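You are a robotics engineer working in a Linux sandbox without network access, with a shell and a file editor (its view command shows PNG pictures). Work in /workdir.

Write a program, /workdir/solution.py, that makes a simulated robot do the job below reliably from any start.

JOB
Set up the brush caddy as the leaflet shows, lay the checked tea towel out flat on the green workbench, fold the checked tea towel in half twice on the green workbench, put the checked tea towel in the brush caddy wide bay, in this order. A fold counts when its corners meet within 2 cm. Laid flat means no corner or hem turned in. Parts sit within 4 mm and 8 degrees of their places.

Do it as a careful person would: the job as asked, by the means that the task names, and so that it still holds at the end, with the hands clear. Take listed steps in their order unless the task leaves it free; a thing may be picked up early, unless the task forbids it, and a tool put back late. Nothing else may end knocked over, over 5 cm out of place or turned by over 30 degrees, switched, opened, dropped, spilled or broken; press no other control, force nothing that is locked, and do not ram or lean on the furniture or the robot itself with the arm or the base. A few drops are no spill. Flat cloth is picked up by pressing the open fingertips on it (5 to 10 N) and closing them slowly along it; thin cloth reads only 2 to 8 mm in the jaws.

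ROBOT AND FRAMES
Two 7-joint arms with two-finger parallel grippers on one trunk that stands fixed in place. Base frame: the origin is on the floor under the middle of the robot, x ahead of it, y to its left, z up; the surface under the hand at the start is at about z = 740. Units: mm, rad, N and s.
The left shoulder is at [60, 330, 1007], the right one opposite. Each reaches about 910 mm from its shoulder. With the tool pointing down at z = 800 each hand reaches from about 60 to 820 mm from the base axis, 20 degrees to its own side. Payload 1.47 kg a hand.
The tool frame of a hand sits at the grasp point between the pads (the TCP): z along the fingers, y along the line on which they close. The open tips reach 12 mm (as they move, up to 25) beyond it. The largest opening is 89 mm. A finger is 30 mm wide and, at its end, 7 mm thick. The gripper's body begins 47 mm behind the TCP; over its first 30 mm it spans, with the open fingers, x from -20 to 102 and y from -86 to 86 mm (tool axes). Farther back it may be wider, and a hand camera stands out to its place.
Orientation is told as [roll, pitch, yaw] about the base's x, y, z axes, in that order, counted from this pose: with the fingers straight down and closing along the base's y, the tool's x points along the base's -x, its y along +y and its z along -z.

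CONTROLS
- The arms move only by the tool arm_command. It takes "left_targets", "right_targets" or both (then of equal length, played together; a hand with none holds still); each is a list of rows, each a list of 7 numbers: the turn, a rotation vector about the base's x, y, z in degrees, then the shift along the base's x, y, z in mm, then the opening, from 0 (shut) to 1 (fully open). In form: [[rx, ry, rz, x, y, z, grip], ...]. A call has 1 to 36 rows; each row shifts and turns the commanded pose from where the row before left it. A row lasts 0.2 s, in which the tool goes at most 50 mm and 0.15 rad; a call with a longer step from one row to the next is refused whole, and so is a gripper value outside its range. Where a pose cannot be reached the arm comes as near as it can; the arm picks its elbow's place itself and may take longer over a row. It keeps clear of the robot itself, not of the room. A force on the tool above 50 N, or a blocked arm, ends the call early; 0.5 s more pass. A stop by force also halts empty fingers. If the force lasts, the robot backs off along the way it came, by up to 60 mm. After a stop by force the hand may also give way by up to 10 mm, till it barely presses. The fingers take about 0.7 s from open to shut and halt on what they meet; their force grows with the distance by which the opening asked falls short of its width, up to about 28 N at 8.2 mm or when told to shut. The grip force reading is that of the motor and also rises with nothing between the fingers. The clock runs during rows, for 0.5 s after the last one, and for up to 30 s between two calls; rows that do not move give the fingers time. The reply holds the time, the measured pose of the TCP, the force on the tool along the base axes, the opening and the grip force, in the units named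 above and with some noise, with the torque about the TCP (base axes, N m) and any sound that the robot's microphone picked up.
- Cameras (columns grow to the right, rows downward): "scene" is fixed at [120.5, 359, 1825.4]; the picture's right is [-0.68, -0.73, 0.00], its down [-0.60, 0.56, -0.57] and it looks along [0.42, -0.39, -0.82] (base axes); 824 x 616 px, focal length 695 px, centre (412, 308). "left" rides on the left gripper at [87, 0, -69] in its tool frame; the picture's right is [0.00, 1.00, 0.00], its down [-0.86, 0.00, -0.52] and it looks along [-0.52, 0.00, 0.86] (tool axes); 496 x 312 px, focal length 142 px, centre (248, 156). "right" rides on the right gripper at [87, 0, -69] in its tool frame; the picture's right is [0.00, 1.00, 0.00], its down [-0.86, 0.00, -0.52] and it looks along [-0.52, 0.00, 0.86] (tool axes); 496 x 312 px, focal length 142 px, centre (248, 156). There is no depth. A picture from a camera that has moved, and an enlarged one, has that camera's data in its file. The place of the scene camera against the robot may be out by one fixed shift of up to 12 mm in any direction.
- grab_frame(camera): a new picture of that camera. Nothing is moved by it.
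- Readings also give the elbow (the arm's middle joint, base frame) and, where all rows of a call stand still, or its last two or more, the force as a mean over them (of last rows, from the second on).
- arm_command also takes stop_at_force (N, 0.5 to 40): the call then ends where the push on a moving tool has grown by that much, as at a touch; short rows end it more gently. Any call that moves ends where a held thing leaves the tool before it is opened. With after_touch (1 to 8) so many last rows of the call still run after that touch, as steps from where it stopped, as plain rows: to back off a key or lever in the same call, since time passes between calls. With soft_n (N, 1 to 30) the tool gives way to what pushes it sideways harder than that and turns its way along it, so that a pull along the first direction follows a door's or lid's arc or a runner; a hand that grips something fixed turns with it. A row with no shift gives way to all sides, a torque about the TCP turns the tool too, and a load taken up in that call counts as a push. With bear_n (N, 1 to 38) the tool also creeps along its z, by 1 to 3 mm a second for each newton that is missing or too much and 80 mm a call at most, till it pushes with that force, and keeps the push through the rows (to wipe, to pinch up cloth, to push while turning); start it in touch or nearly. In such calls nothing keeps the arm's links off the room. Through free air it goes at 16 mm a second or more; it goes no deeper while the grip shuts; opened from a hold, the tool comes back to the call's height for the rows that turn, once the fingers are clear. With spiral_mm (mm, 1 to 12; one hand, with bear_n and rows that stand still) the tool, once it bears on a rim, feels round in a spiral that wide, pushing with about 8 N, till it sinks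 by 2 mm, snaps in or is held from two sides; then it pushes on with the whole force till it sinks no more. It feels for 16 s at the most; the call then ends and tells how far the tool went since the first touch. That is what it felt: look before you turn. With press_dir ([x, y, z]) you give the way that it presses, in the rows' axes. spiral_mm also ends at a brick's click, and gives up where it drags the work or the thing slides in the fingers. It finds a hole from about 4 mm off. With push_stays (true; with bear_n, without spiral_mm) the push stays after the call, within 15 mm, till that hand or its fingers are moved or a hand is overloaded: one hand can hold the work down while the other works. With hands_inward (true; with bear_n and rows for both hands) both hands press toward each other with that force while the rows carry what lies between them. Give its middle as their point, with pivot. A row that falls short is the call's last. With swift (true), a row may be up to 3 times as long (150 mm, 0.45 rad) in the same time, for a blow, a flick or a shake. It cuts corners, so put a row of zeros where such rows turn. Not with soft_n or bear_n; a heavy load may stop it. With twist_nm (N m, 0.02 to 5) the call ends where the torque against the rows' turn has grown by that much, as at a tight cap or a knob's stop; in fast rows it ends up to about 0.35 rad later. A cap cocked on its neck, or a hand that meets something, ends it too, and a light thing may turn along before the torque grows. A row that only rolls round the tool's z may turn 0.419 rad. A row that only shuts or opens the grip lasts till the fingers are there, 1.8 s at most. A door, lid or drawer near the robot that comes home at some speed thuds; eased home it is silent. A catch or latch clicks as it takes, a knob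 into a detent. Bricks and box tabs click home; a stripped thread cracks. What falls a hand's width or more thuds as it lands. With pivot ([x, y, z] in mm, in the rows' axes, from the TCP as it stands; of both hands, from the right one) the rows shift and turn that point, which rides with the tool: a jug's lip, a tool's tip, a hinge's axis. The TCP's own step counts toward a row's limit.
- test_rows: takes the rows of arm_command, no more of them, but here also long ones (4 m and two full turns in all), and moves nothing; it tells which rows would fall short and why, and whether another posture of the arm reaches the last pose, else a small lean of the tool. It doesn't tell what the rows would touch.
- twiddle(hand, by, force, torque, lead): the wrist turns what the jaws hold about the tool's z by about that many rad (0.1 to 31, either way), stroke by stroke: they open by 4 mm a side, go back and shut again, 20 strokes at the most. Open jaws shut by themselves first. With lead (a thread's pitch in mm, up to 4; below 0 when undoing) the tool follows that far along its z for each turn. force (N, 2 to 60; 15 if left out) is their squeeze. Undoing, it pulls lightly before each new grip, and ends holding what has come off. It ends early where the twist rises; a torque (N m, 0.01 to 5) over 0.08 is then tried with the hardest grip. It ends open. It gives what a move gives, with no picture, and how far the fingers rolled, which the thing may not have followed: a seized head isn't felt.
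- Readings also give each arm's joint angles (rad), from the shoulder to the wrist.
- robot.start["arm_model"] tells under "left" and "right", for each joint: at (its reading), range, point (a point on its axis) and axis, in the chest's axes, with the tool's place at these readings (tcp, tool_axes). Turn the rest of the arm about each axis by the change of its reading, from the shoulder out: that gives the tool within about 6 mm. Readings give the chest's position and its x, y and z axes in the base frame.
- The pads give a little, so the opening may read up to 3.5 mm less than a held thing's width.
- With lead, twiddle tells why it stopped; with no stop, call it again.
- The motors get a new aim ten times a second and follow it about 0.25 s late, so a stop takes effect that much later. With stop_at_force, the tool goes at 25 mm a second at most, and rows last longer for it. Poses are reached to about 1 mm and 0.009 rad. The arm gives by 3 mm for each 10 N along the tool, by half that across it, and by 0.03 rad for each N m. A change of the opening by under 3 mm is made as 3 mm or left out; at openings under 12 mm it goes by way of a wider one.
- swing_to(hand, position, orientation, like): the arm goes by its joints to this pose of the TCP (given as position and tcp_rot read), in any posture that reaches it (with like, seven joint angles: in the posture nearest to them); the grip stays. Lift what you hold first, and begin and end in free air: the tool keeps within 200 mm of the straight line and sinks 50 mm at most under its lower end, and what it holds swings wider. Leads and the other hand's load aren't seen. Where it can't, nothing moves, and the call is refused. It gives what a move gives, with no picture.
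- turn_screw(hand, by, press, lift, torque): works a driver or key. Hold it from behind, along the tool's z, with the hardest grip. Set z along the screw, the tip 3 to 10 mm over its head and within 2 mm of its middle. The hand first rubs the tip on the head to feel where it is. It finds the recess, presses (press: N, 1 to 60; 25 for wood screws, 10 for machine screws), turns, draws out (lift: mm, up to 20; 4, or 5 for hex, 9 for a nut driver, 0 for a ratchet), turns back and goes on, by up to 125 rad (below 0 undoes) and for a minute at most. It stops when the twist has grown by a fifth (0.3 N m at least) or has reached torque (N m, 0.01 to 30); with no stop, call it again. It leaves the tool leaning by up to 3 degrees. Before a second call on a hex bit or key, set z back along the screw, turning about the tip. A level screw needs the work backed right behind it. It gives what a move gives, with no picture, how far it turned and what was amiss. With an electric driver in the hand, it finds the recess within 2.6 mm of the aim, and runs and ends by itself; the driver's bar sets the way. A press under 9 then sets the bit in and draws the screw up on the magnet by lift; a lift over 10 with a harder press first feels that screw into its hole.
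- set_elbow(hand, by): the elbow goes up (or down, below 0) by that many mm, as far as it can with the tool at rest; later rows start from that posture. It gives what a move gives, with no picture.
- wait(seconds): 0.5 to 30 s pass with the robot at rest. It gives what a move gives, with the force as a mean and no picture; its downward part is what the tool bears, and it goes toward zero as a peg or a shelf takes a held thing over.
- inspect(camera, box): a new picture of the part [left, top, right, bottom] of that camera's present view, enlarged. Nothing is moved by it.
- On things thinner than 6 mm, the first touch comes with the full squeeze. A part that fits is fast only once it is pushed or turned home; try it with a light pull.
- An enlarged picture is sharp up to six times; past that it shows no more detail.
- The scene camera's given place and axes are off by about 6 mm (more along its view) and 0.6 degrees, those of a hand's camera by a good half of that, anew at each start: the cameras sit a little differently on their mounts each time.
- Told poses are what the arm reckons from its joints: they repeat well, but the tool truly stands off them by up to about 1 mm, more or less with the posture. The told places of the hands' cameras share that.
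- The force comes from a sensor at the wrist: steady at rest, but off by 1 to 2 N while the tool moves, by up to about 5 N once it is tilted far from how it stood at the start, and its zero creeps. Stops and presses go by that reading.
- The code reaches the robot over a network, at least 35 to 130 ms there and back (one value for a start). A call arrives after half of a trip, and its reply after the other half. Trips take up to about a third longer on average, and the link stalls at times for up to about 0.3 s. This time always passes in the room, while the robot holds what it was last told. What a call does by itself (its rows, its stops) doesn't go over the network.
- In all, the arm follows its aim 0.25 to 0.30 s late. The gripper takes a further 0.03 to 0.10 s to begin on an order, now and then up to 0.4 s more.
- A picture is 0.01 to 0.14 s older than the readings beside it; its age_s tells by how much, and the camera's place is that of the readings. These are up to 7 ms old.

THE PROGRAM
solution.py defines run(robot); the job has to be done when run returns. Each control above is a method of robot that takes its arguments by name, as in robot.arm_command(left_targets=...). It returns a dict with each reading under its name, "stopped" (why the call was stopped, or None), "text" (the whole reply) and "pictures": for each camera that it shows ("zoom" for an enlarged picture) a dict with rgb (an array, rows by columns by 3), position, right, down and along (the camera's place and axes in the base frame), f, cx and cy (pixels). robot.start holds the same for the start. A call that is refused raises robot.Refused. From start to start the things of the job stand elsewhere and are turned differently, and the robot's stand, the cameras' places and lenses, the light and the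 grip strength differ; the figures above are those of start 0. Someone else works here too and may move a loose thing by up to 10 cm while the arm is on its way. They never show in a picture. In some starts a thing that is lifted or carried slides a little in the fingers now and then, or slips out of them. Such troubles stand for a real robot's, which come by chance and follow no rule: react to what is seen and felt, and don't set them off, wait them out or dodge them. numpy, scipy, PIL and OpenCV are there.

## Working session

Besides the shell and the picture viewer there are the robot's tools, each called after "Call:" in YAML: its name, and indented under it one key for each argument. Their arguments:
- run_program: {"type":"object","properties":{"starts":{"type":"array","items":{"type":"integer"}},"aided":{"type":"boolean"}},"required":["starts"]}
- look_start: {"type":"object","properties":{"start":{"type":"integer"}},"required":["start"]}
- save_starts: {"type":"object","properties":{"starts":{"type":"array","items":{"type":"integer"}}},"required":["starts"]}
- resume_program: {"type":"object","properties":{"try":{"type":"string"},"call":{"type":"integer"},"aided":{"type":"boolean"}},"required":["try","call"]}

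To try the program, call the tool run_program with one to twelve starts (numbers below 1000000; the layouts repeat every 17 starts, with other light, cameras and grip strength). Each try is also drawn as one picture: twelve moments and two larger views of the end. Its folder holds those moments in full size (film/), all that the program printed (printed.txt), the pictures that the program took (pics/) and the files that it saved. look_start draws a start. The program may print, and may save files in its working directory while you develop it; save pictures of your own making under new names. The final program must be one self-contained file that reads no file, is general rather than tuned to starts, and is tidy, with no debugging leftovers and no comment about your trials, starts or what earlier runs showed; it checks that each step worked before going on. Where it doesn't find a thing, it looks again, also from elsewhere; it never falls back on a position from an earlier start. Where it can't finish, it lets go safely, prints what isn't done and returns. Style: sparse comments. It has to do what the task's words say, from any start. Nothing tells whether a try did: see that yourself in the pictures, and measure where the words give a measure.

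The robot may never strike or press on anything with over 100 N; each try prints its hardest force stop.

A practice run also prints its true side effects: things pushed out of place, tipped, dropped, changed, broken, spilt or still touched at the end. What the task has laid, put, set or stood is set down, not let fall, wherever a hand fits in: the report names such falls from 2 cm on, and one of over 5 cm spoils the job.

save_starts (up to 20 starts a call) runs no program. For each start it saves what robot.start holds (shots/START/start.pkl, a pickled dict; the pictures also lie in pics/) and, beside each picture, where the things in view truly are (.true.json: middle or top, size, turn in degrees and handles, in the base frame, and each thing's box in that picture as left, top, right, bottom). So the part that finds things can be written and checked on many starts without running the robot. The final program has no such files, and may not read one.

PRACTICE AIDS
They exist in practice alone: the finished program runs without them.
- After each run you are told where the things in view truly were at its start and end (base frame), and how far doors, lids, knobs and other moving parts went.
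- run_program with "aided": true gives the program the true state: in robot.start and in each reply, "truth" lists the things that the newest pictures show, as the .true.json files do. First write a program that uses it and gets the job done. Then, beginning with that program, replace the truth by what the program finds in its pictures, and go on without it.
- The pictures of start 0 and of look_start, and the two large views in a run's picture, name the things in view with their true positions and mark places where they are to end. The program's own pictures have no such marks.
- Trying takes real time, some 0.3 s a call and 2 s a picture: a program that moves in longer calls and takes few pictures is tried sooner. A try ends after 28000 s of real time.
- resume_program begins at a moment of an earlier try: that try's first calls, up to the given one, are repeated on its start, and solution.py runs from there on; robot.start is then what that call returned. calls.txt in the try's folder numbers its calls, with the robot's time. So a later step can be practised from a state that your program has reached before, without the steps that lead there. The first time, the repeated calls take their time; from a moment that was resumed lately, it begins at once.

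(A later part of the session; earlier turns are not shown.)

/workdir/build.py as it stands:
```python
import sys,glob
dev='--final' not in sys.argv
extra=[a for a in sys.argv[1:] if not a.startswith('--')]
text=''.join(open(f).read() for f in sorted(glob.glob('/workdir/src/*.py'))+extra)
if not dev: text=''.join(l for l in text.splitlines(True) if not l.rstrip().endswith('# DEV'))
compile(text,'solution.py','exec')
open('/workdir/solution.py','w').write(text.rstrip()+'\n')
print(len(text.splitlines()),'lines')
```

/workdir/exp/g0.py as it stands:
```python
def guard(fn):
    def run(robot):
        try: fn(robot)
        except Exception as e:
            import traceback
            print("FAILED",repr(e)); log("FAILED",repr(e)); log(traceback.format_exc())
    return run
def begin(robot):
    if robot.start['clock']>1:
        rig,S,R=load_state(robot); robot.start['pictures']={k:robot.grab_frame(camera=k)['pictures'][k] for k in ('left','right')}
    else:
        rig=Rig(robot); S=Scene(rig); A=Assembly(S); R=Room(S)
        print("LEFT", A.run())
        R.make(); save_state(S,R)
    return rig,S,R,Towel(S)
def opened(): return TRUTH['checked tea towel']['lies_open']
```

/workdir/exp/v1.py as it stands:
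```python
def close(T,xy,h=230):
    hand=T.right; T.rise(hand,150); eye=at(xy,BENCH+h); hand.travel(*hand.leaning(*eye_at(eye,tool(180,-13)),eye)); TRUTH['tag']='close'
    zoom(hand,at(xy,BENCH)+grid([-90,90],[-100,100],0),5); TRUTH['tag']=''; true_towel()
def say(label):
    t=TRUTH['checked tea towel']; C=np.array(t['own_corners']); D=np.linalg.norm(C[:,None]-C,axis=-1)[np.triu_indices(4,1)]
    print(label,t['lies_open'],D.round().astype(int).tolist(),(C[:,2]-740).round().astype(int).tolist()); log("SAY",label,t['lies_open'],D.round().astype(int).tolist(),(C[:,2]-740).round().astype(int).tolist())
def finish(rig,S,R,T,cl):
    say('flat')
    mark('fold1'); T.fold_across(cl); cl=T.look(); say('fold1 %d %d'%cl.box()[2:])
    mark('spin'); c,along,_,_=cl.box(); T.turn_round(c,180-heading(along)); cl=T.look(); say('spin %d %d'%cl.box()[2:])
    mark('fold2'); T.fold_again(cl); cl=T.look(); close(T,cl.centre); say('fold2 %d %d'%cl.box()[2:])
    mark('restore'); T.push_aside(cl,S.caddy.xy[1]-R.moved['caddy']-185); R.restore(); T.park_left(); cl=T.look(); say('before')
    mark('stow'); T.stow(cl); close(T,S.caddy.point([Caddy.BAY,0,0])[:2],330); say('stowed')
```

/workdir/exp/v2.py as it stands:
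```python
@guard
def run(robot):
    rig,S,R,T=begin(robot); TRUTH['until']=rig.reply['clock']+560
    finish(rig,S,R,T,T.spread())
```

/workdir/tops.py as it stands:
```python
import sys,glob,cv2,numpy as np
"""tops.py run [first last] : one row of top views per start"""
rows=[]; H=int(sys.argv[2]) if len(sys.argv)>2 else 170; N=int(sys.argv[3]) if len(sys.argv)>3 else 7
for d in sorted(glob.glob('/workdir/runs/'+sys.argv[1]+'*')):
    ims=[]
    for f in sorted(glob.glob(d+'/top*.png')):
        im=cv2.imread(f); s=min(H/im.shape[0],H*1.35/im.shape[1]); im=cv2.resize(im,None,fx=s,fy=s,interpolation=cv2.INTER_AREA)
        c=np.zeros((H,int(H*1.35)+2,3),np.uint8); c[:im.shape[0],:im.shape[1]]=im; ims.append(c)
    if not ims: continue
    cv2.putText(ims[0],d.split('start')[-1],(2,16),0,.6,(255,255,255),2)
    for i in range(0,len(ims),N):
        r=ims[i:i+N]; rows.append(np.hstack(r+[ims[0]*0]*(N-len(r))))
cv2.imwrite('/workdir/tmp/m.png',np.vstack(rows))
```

Call:
resume_program:
  try: "060_start8"
  call: 449
  aided: true

```text
start 8: the program ran to its end; ended at 1021 s after 198 calls; force stops 0; side effects: none; picture: runs/076_start8/film.png
truly, at the start (base frame, mm): brush caddy middle [382.0, -82.0, 760.0], turned -86.0 degrees; caddy handle middle [631.0, -110.0, 791.0], turned -90.0 degrees; red tube middle [543.0, 17.0, 783.0], turned -90.0 degrees; red stencil brush middle [597.0, -33.0, 811.0], turned -90.0 degrees; paste stick middle [589.0, -85.0, 787.0], turned 156.0 degrees; yellow tube middle [543.0, -33.0, 783.0], turned -90.0 degrees; yellow stencil brush middle [597.0, 67.0, 811.0], turned -90.0 degrees; paste stick middle [553.0, -138.0, 787.0], turned -90.0 degrees; blue tube middle [703.0, 74.0, 754.0], turned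 -96.0 degrees; blue stencil brush middle [597.0, 17.0, 811.0], turned -90.0 degrees; paste stick middle [567.0, -261.0, 781.0], turned 5.0 degrees; checked tea towel middle [468.0, -439.0, 761.0], its own corners [[432.0, -319.0, 741.0], [421.0, -436.0, 741.0], [453.0, -550.0, 741.0], [480.0, -382.0, 742.0]], 20% lying open; green workbench top [648.0, -298.0, 740.0], turned -90.0 degrees; brush caddy wide bay top [379.0, -27.0, 748.0], turned -86.0 degrees; small yellow t-shirt middle [519.0, 437.0, 772.0], its own corners (two of the hem, then the upper outer ends) [[428.0, 407.0, 746.0], [515.0, 399.0, 742.0], [593.0, 366.0, 743.0], [487.0, 532.0, 741.0]], the middle of its top edge [608.0, 483.0, 747.0], 23% lying open; brush board middle [583.0, -58.0, 758.0], turned -90.0 degrees
truly, at the end (base frame, mm): brush caddy middle [380.0, -80.0, 760.0], turned -87.0 degrees; caddy handle middle [382.0, -126.0, 793.0], turned -177.0 degrees; red tube middle [443.0, -153.0, 785.0], turned 137.0 degrees; red stencil brush middle [440.0, -154.0, 827.0], turned -75.0 degrees; paste stick middle [326.0, -207.0, 789.0], turned 81.0 degrees; yellow tube middle [384.0, -156.0, 785.0], turned -14.0 degrees; yellow stencil brush middle [382.0, -152.0, 827.0], turned -120.0 degrees; paste stick middle [447.0, -201.0, 789.0], turned -165.0 degrees; blue tube middle [324.0, -159.0, 785.0], turned -145.0 degrees; blue stencil brush middle [321.0, -156.0, 827.0], turned -106.0 degrees; paste stick middle [386.0, -205.0, 789.0], turned -85.0 degrees; checked tea towel middle [373.0, -31.0, 755.0], its own corners [[314.0, -111.0, 750.0], [311.0, -105.0, 767.0], [309.0, -107.0, 769.0], [339.0, -90.0, 753.0]], 24% lying open; green workbench top [648.0, -298.0, 740.0], turned -90.0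 degrees; brush caddy wide bay top [377.0, -25.0, 748.0], turned -87.0 degrees; small yellow t-shirt middle [519.0, 437.0, 772.0], its own corners (two of the hem, then the upper outer ends) [[428.0, 407.0, 746.0], [515.0, 399.0, 742.0], [593.0, 366.0, 743.0], [487.0, 532.0, 741.0]], the middle of its top edge [608.0, 483.0, 747.0], 23% lying open; brush board middle [582.0, -58.0, 758.0], turned -90.0 degrees
laid 0.93 [275, 415, 294, 285, 394, 291] [1, 1, 1, 1]
flat 0.97 [290, 432, 310, 306, 411, 286] [1, 1, 1, 1]
fold1 305 160 0.52 [296, 302, 28, 6, 270, 276] [11, 1, 2, 3]
spin 304 160 0.5 [296, 303, 29, 7, 272, 279] [11, 1, 2, 3]
fold2 165 156 0.26 [16, 19, 35, 4, 36, 40] [1, 15, 18, 5]
before 0.26 [16, 19, 35, 4, 36, 40] [1, 15, 18, 5]
stowed 0.24 [18, 20, 33, 3, 35, 38] [10, 27, 29, 13]
```

```bash
cd /workdir; cat tmp/pt.py tmp/tops.py; grep -v "^   \.\|DUET\|CARRY" runs/076_start8/log.txt | cut -c1-170; ls runs/076_start8/pics | wc -l; python3 tmp/tops.py runs/076_start8
```

```text
import sys,glob,cv2,numpy as np
"""pt.py dir indices : pictures (by index, skipping start pics) plus all tops"""
d='runs/'+sys.argv[1]
fs=[f for f in sorted(glob.glob(d+'/pics/*.png')) if '/000_' not in f]
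idx=[int(t) for t in sys.argv[2].split(',') if t]
W,Hh=400,300; ims=[]
def fit(im):
    s=min(W/im.shape[1],Hh/im.shape[0]); im=cv2.resize(im,None,fx=s,fy=s,interpolation=cv2.INTER_AREA); return np.pad(im,((0,Hh-im.shape[0]),(0,W-im.shape[1]),(0,0)))
for i in idx:
    if i<len(fs): im=fit(cv2.imread(fs[i])); cv2.putText(im,str(i),(2,18),0,.7,(0,255,255),2); ims.append(im)
for f in sorted(glob.glob(d+'/top*.png')): ims.append(fit(cv2.imread(f)[:, :600]))
cols=min(4,len(ims)); ims+=[ims[0]*0]*(-len(ims)%cols)
cv2.imwrite('tmp/m.png',np.vstack([np.hstack(ims[k:k+cols]) for k in range(0,len(ims),cols)])); print(len(fs))
import cv2,numpy as np,glob,sys
fs=[f for d in sys.argv[1:] for f in sorted(glob.glob('runs/%s/top*.png'%d))]
ims=[cv2.imread(f)[:,:520] for f in fs]; ims+=[ims[0]*0]*(-len(ims)%4 if len(ims)>4 else 0)
cv2.imwrite('tmp/m.png',np.vstack([np.hstack(ims[k:k+4]) for k in range(0,len(ims),4)]))
SITE [285.0, -245.0] 695.77
TOWEL [[583, -559, 741], [596, -264, 741], [283, -247, 741], [275, -534, 741]] 0.99 754.0 [295.0, 313.0, 287.0, 309.0]
PINCH right [567.0, -540.3, 743.8] 131.72 0.69 7.9 8.9
PINCH left [565.4, -296.5, 748.3] 90.23 29.91 8.4 27.4
MARK open
SPAN 247.96
SPY hung 6 [[397, -520, 1056], [411, -254, 1053], [427, -218, 798], [405, -494, 791]] 0.09 [266, 398, 266, 258, 355, 277] 2.9 2.9
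SPY drawn 7 [[225, -517, 791], [238, -249, 784], [248, -211, 538], [235, -489, 530]] 0.08 [268, 398, 263, 249, 349, 278] 2.9 2.9
SPY drawn 8 [[574, -519, 741], [592, -252, 741], [323, -195, 741], [289, -484, 741]] 0.88 [268, 410, 287, 275, 382, 291] 2.9 2.9
TOWEL [[580, -522, 741], [605, -248, 741], [325, -194, 741], [289, -483, 741]] 0.93 761.0 [275.0, 285.0, 291.0, 294.0]
SAY laid 0.93 [275, 415, 294, 285, 394, 291] [1, 1, 1, 1]
MARK far
SMOOTH True [603.9, -245.3] [610.0, -229.6] -0.15
SMOOTH True [589.1, -526.0] [599.2, -540.7] -0.07
TOWEL [[605, -533, 741], [630, -244, 741], [327, -202, 741], [298, -487, 741]] 0.97 753.0 [290.0, 306.0, 286.0, 310.0]
SAY flat 0.97 [290, 432, 310, 306, 411, 286] [1, 1, 1, 1]
MARK fold1
PINCH right [455.7, -493.4, 742.9] -94.82 0.32 2.4 27.9
PINCH left [476.4, -241.7, 742.8] 85.83 0.31 7.2 2.6
SPAN 255.03
SPY halves 17 [[417, -543, 779], [422, -252, 780], [411, -241, 777], [420, -519, 789]] 0.08 [291, 302, 26, 16, 267, 278] 2.4 2.4
SPY drawn 18 [[222, -542, 656], [213, -250, 656], [215, -239, 657], [224, -517, 671]] 0.11 [292, 303, 29, 11, 268, 278] 2.4 2.4
SPY drawn 19 [[299, -543, 749], [294, -247, 741], [294, -241, 742], [307, -517, 743]] 0.49 [296, 302, 28, 6, 270, 276] 2.4 2.4
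TOWEL [[299, -543, 751], [294, -247, 741], [294, -241, 742], [307, -517, 743]] 0.52 760.0 [296.0, 6.0, 276.0, 28.0]
SAY fold1 305 160 0.52 [296, 302, 28, 6, 270, 276] [11, 1, 2, 3]
MARK spin
RUB left [3, 0, 0, 0, 0, 0, 0, 0, 0, 0, 0, 0, 0, 0, 0, 0, 0, 0, 0, 0, 3, 3, 6]
RUB right [0, 0, 0, 0, 0, 0, 0, 0, 0, 0, 0, 0, 0, 0, 0, 0, 0, 0, 0, 0, 0, 0, 0]
TOWEL [[590, -472, 751], [294, -480, 741], [287, -479, 742], [565, -459, 743]] 0.5 753.0 [296.0, 7.0, 279.0, 29.0]
SAY spin 304 160 0.5 [296, 303, 29, 7, 272, 279] [11, 1, 2, 3]
MARK fold2
PINCH right [440.1, -451.2, 746.9] 91.21 9.8 4.8 18.5
PINCH left [436.3, -355.9, 749.8] 90.76 30.72 6.8 6.4
SPY quarters 28 [[416, -474, 766], [400, -465, 766], [400, -474, 771], [412, -462, 802]] 0.06 [18, 17, 38, 10, 38, 35] 4.0 4.0
SPY drawn 29 [[234, -469, 662], [216, -460, 661], [218, -469, 668], [227, -458, 697]] 0.07 [20, 17, 37, 12, 38, 32] 4.0 4.0
SPY drawn 30 [[303, -469, 741], [300, -461, 756], [300, -467, 759], [333, -452, 745]] 0.23 [17, 18, 35, 7, 36, 39] 4.0 4.0
TOWEL [[303, -469, 741], [300, -461, 755], [297, -462, 758], [333, -452, 745]] 0.26 759.0 [16.0, 4.0, 40.0, 35.0]
TOWEL [[303, -469, 741], [300, -461, 755], [297, -462, 758], [333, -452, 745]] 0.26 759.0 [16.0, 4.0, 40.0, 35.0]
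SAY fold2 165 156 0.26 [16, 19, 35, 4, 36, 40] [1, 15, 18, 5]
MARK restore
ROOM caddy 0.49 [380.1, 19.7] 273.01 [0.3, -0.6]
ROOM caddy 0.46 [380.0, -79.3] 273.04 [0.1, 0.3]
ROOM board 0.96 [582.3, -40.1] -90.03 [0.0, -0.2]
ROOM board 0.96 [581.7, -56.9] -90.09 [-0.6, -0.2]
TOWEL [[303, -469, 741], [300, -461, 755], [297, -462, 758], [333, -452, 745]] 0.26 759.0 [16.0, 4.0, 40.0, 35.0]
SAY before 0.26 [16, 19, 35, 4, 36, 40] [1, 15, 18, 5]
MARK stow
SCOOP 10.8 [395.8, -397.4, 768.3]
SPY over bay 44 [[276, -103, 777], [252, -101, 778], [252, -110, 780], [265, -87, 801]] 0.07 [24, 25, 31, 9, 30, 34] 54.4 10.0
TOWEL [[314, -111, 750], [311, -105, 767], [309, -107, 769], [339, -90, 753]] 0.24 777.0 [18.0, 3.0, 38.0, 33.0]
SAY stowed 0.24 [18, 20, 33, 3, 35, 38] [10, 27, 29, 13]
96Traceback (most recent call last):
  File "/workdir/tmp/tops.py", line 3, in <module>
    ims=[cv2.imread(f)[:,:520] for f in fs]; ims+=[ims[0]*0]*(-len(ims)%4 if len(ims)>4 else 0)
                                                   ~~~^^^
IndexError: list index out of range
```

View /workdir/tmp/m.png

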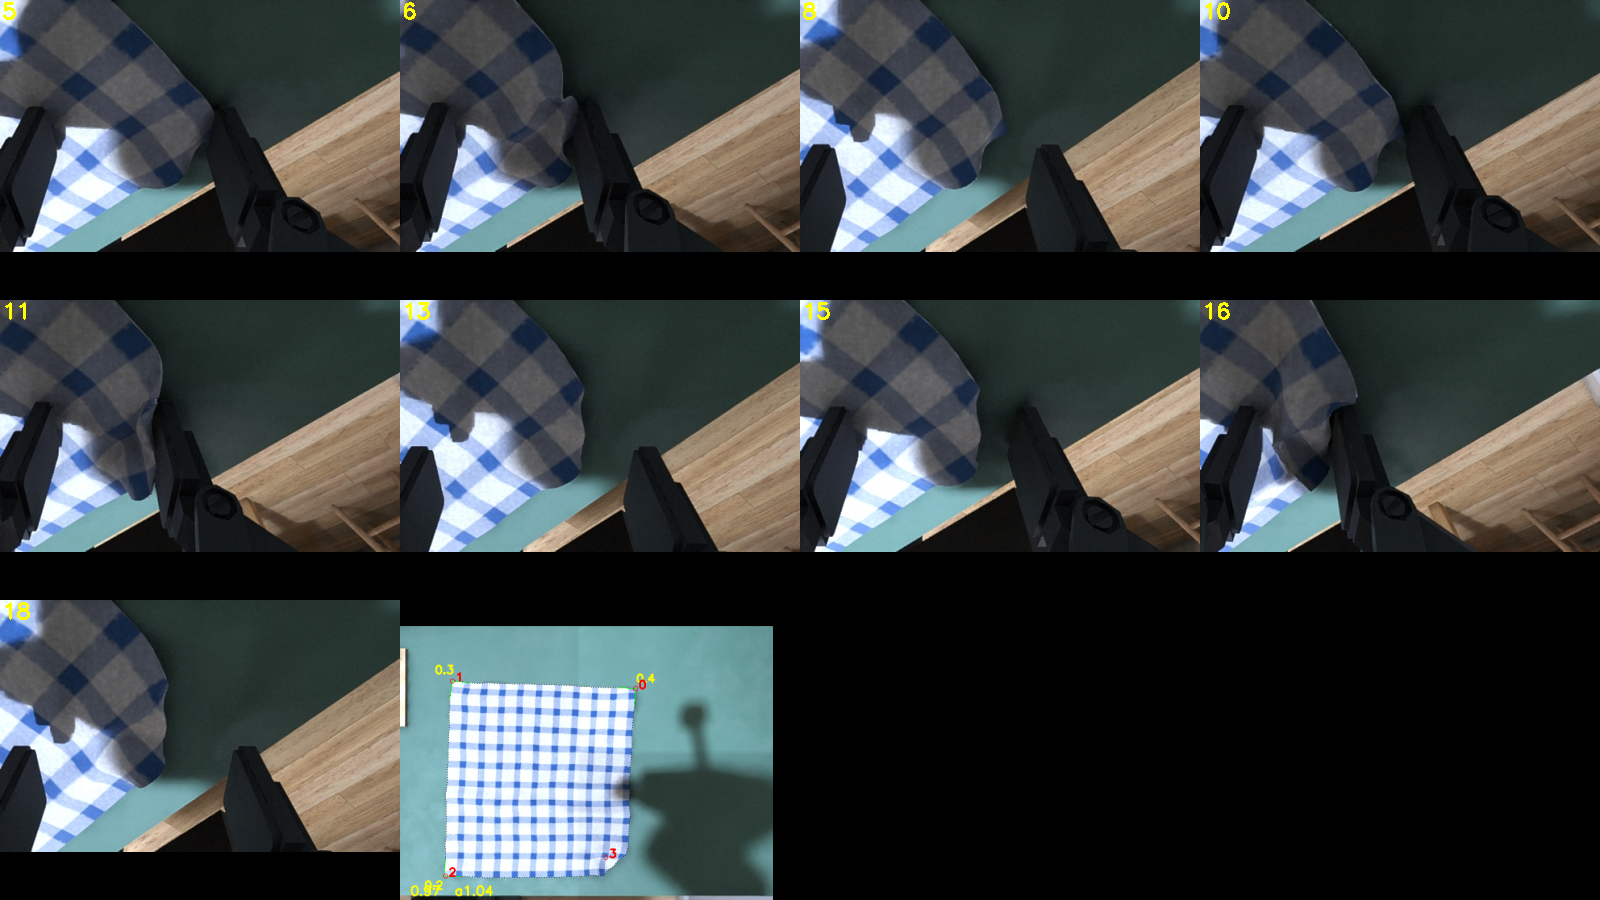

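```bash
cd /workdir; python3 tmp/pt.py 076_start8 5,6,7,16,17,18,27,28,29,34,43,44
```

```text
48
```

View /workdir/tmp/m.png

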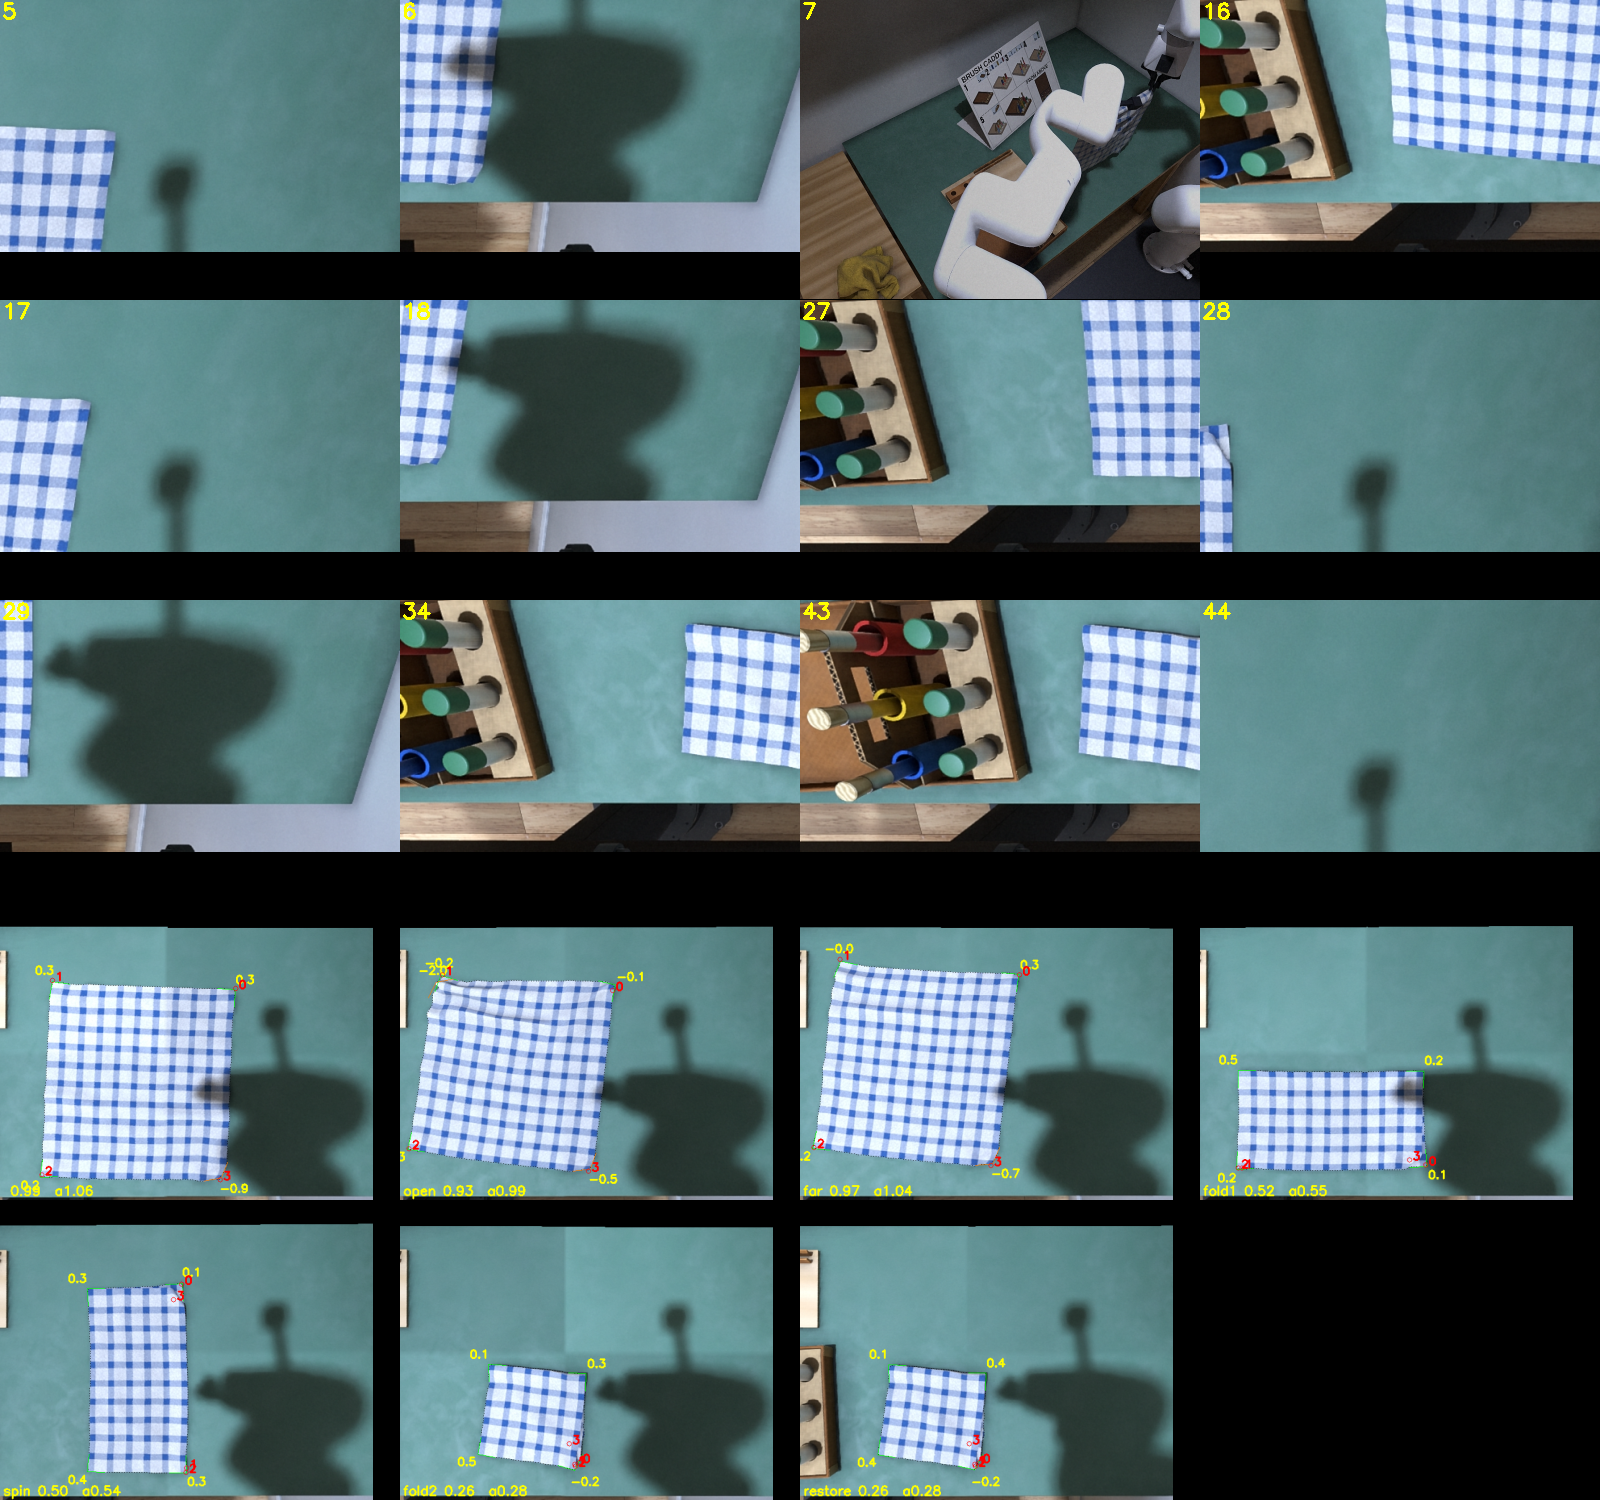

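```bash
cd /workdir; python3 build.py exp/g0.py exp/v1.py exp/v2.py
```

```text
2333 lines
```

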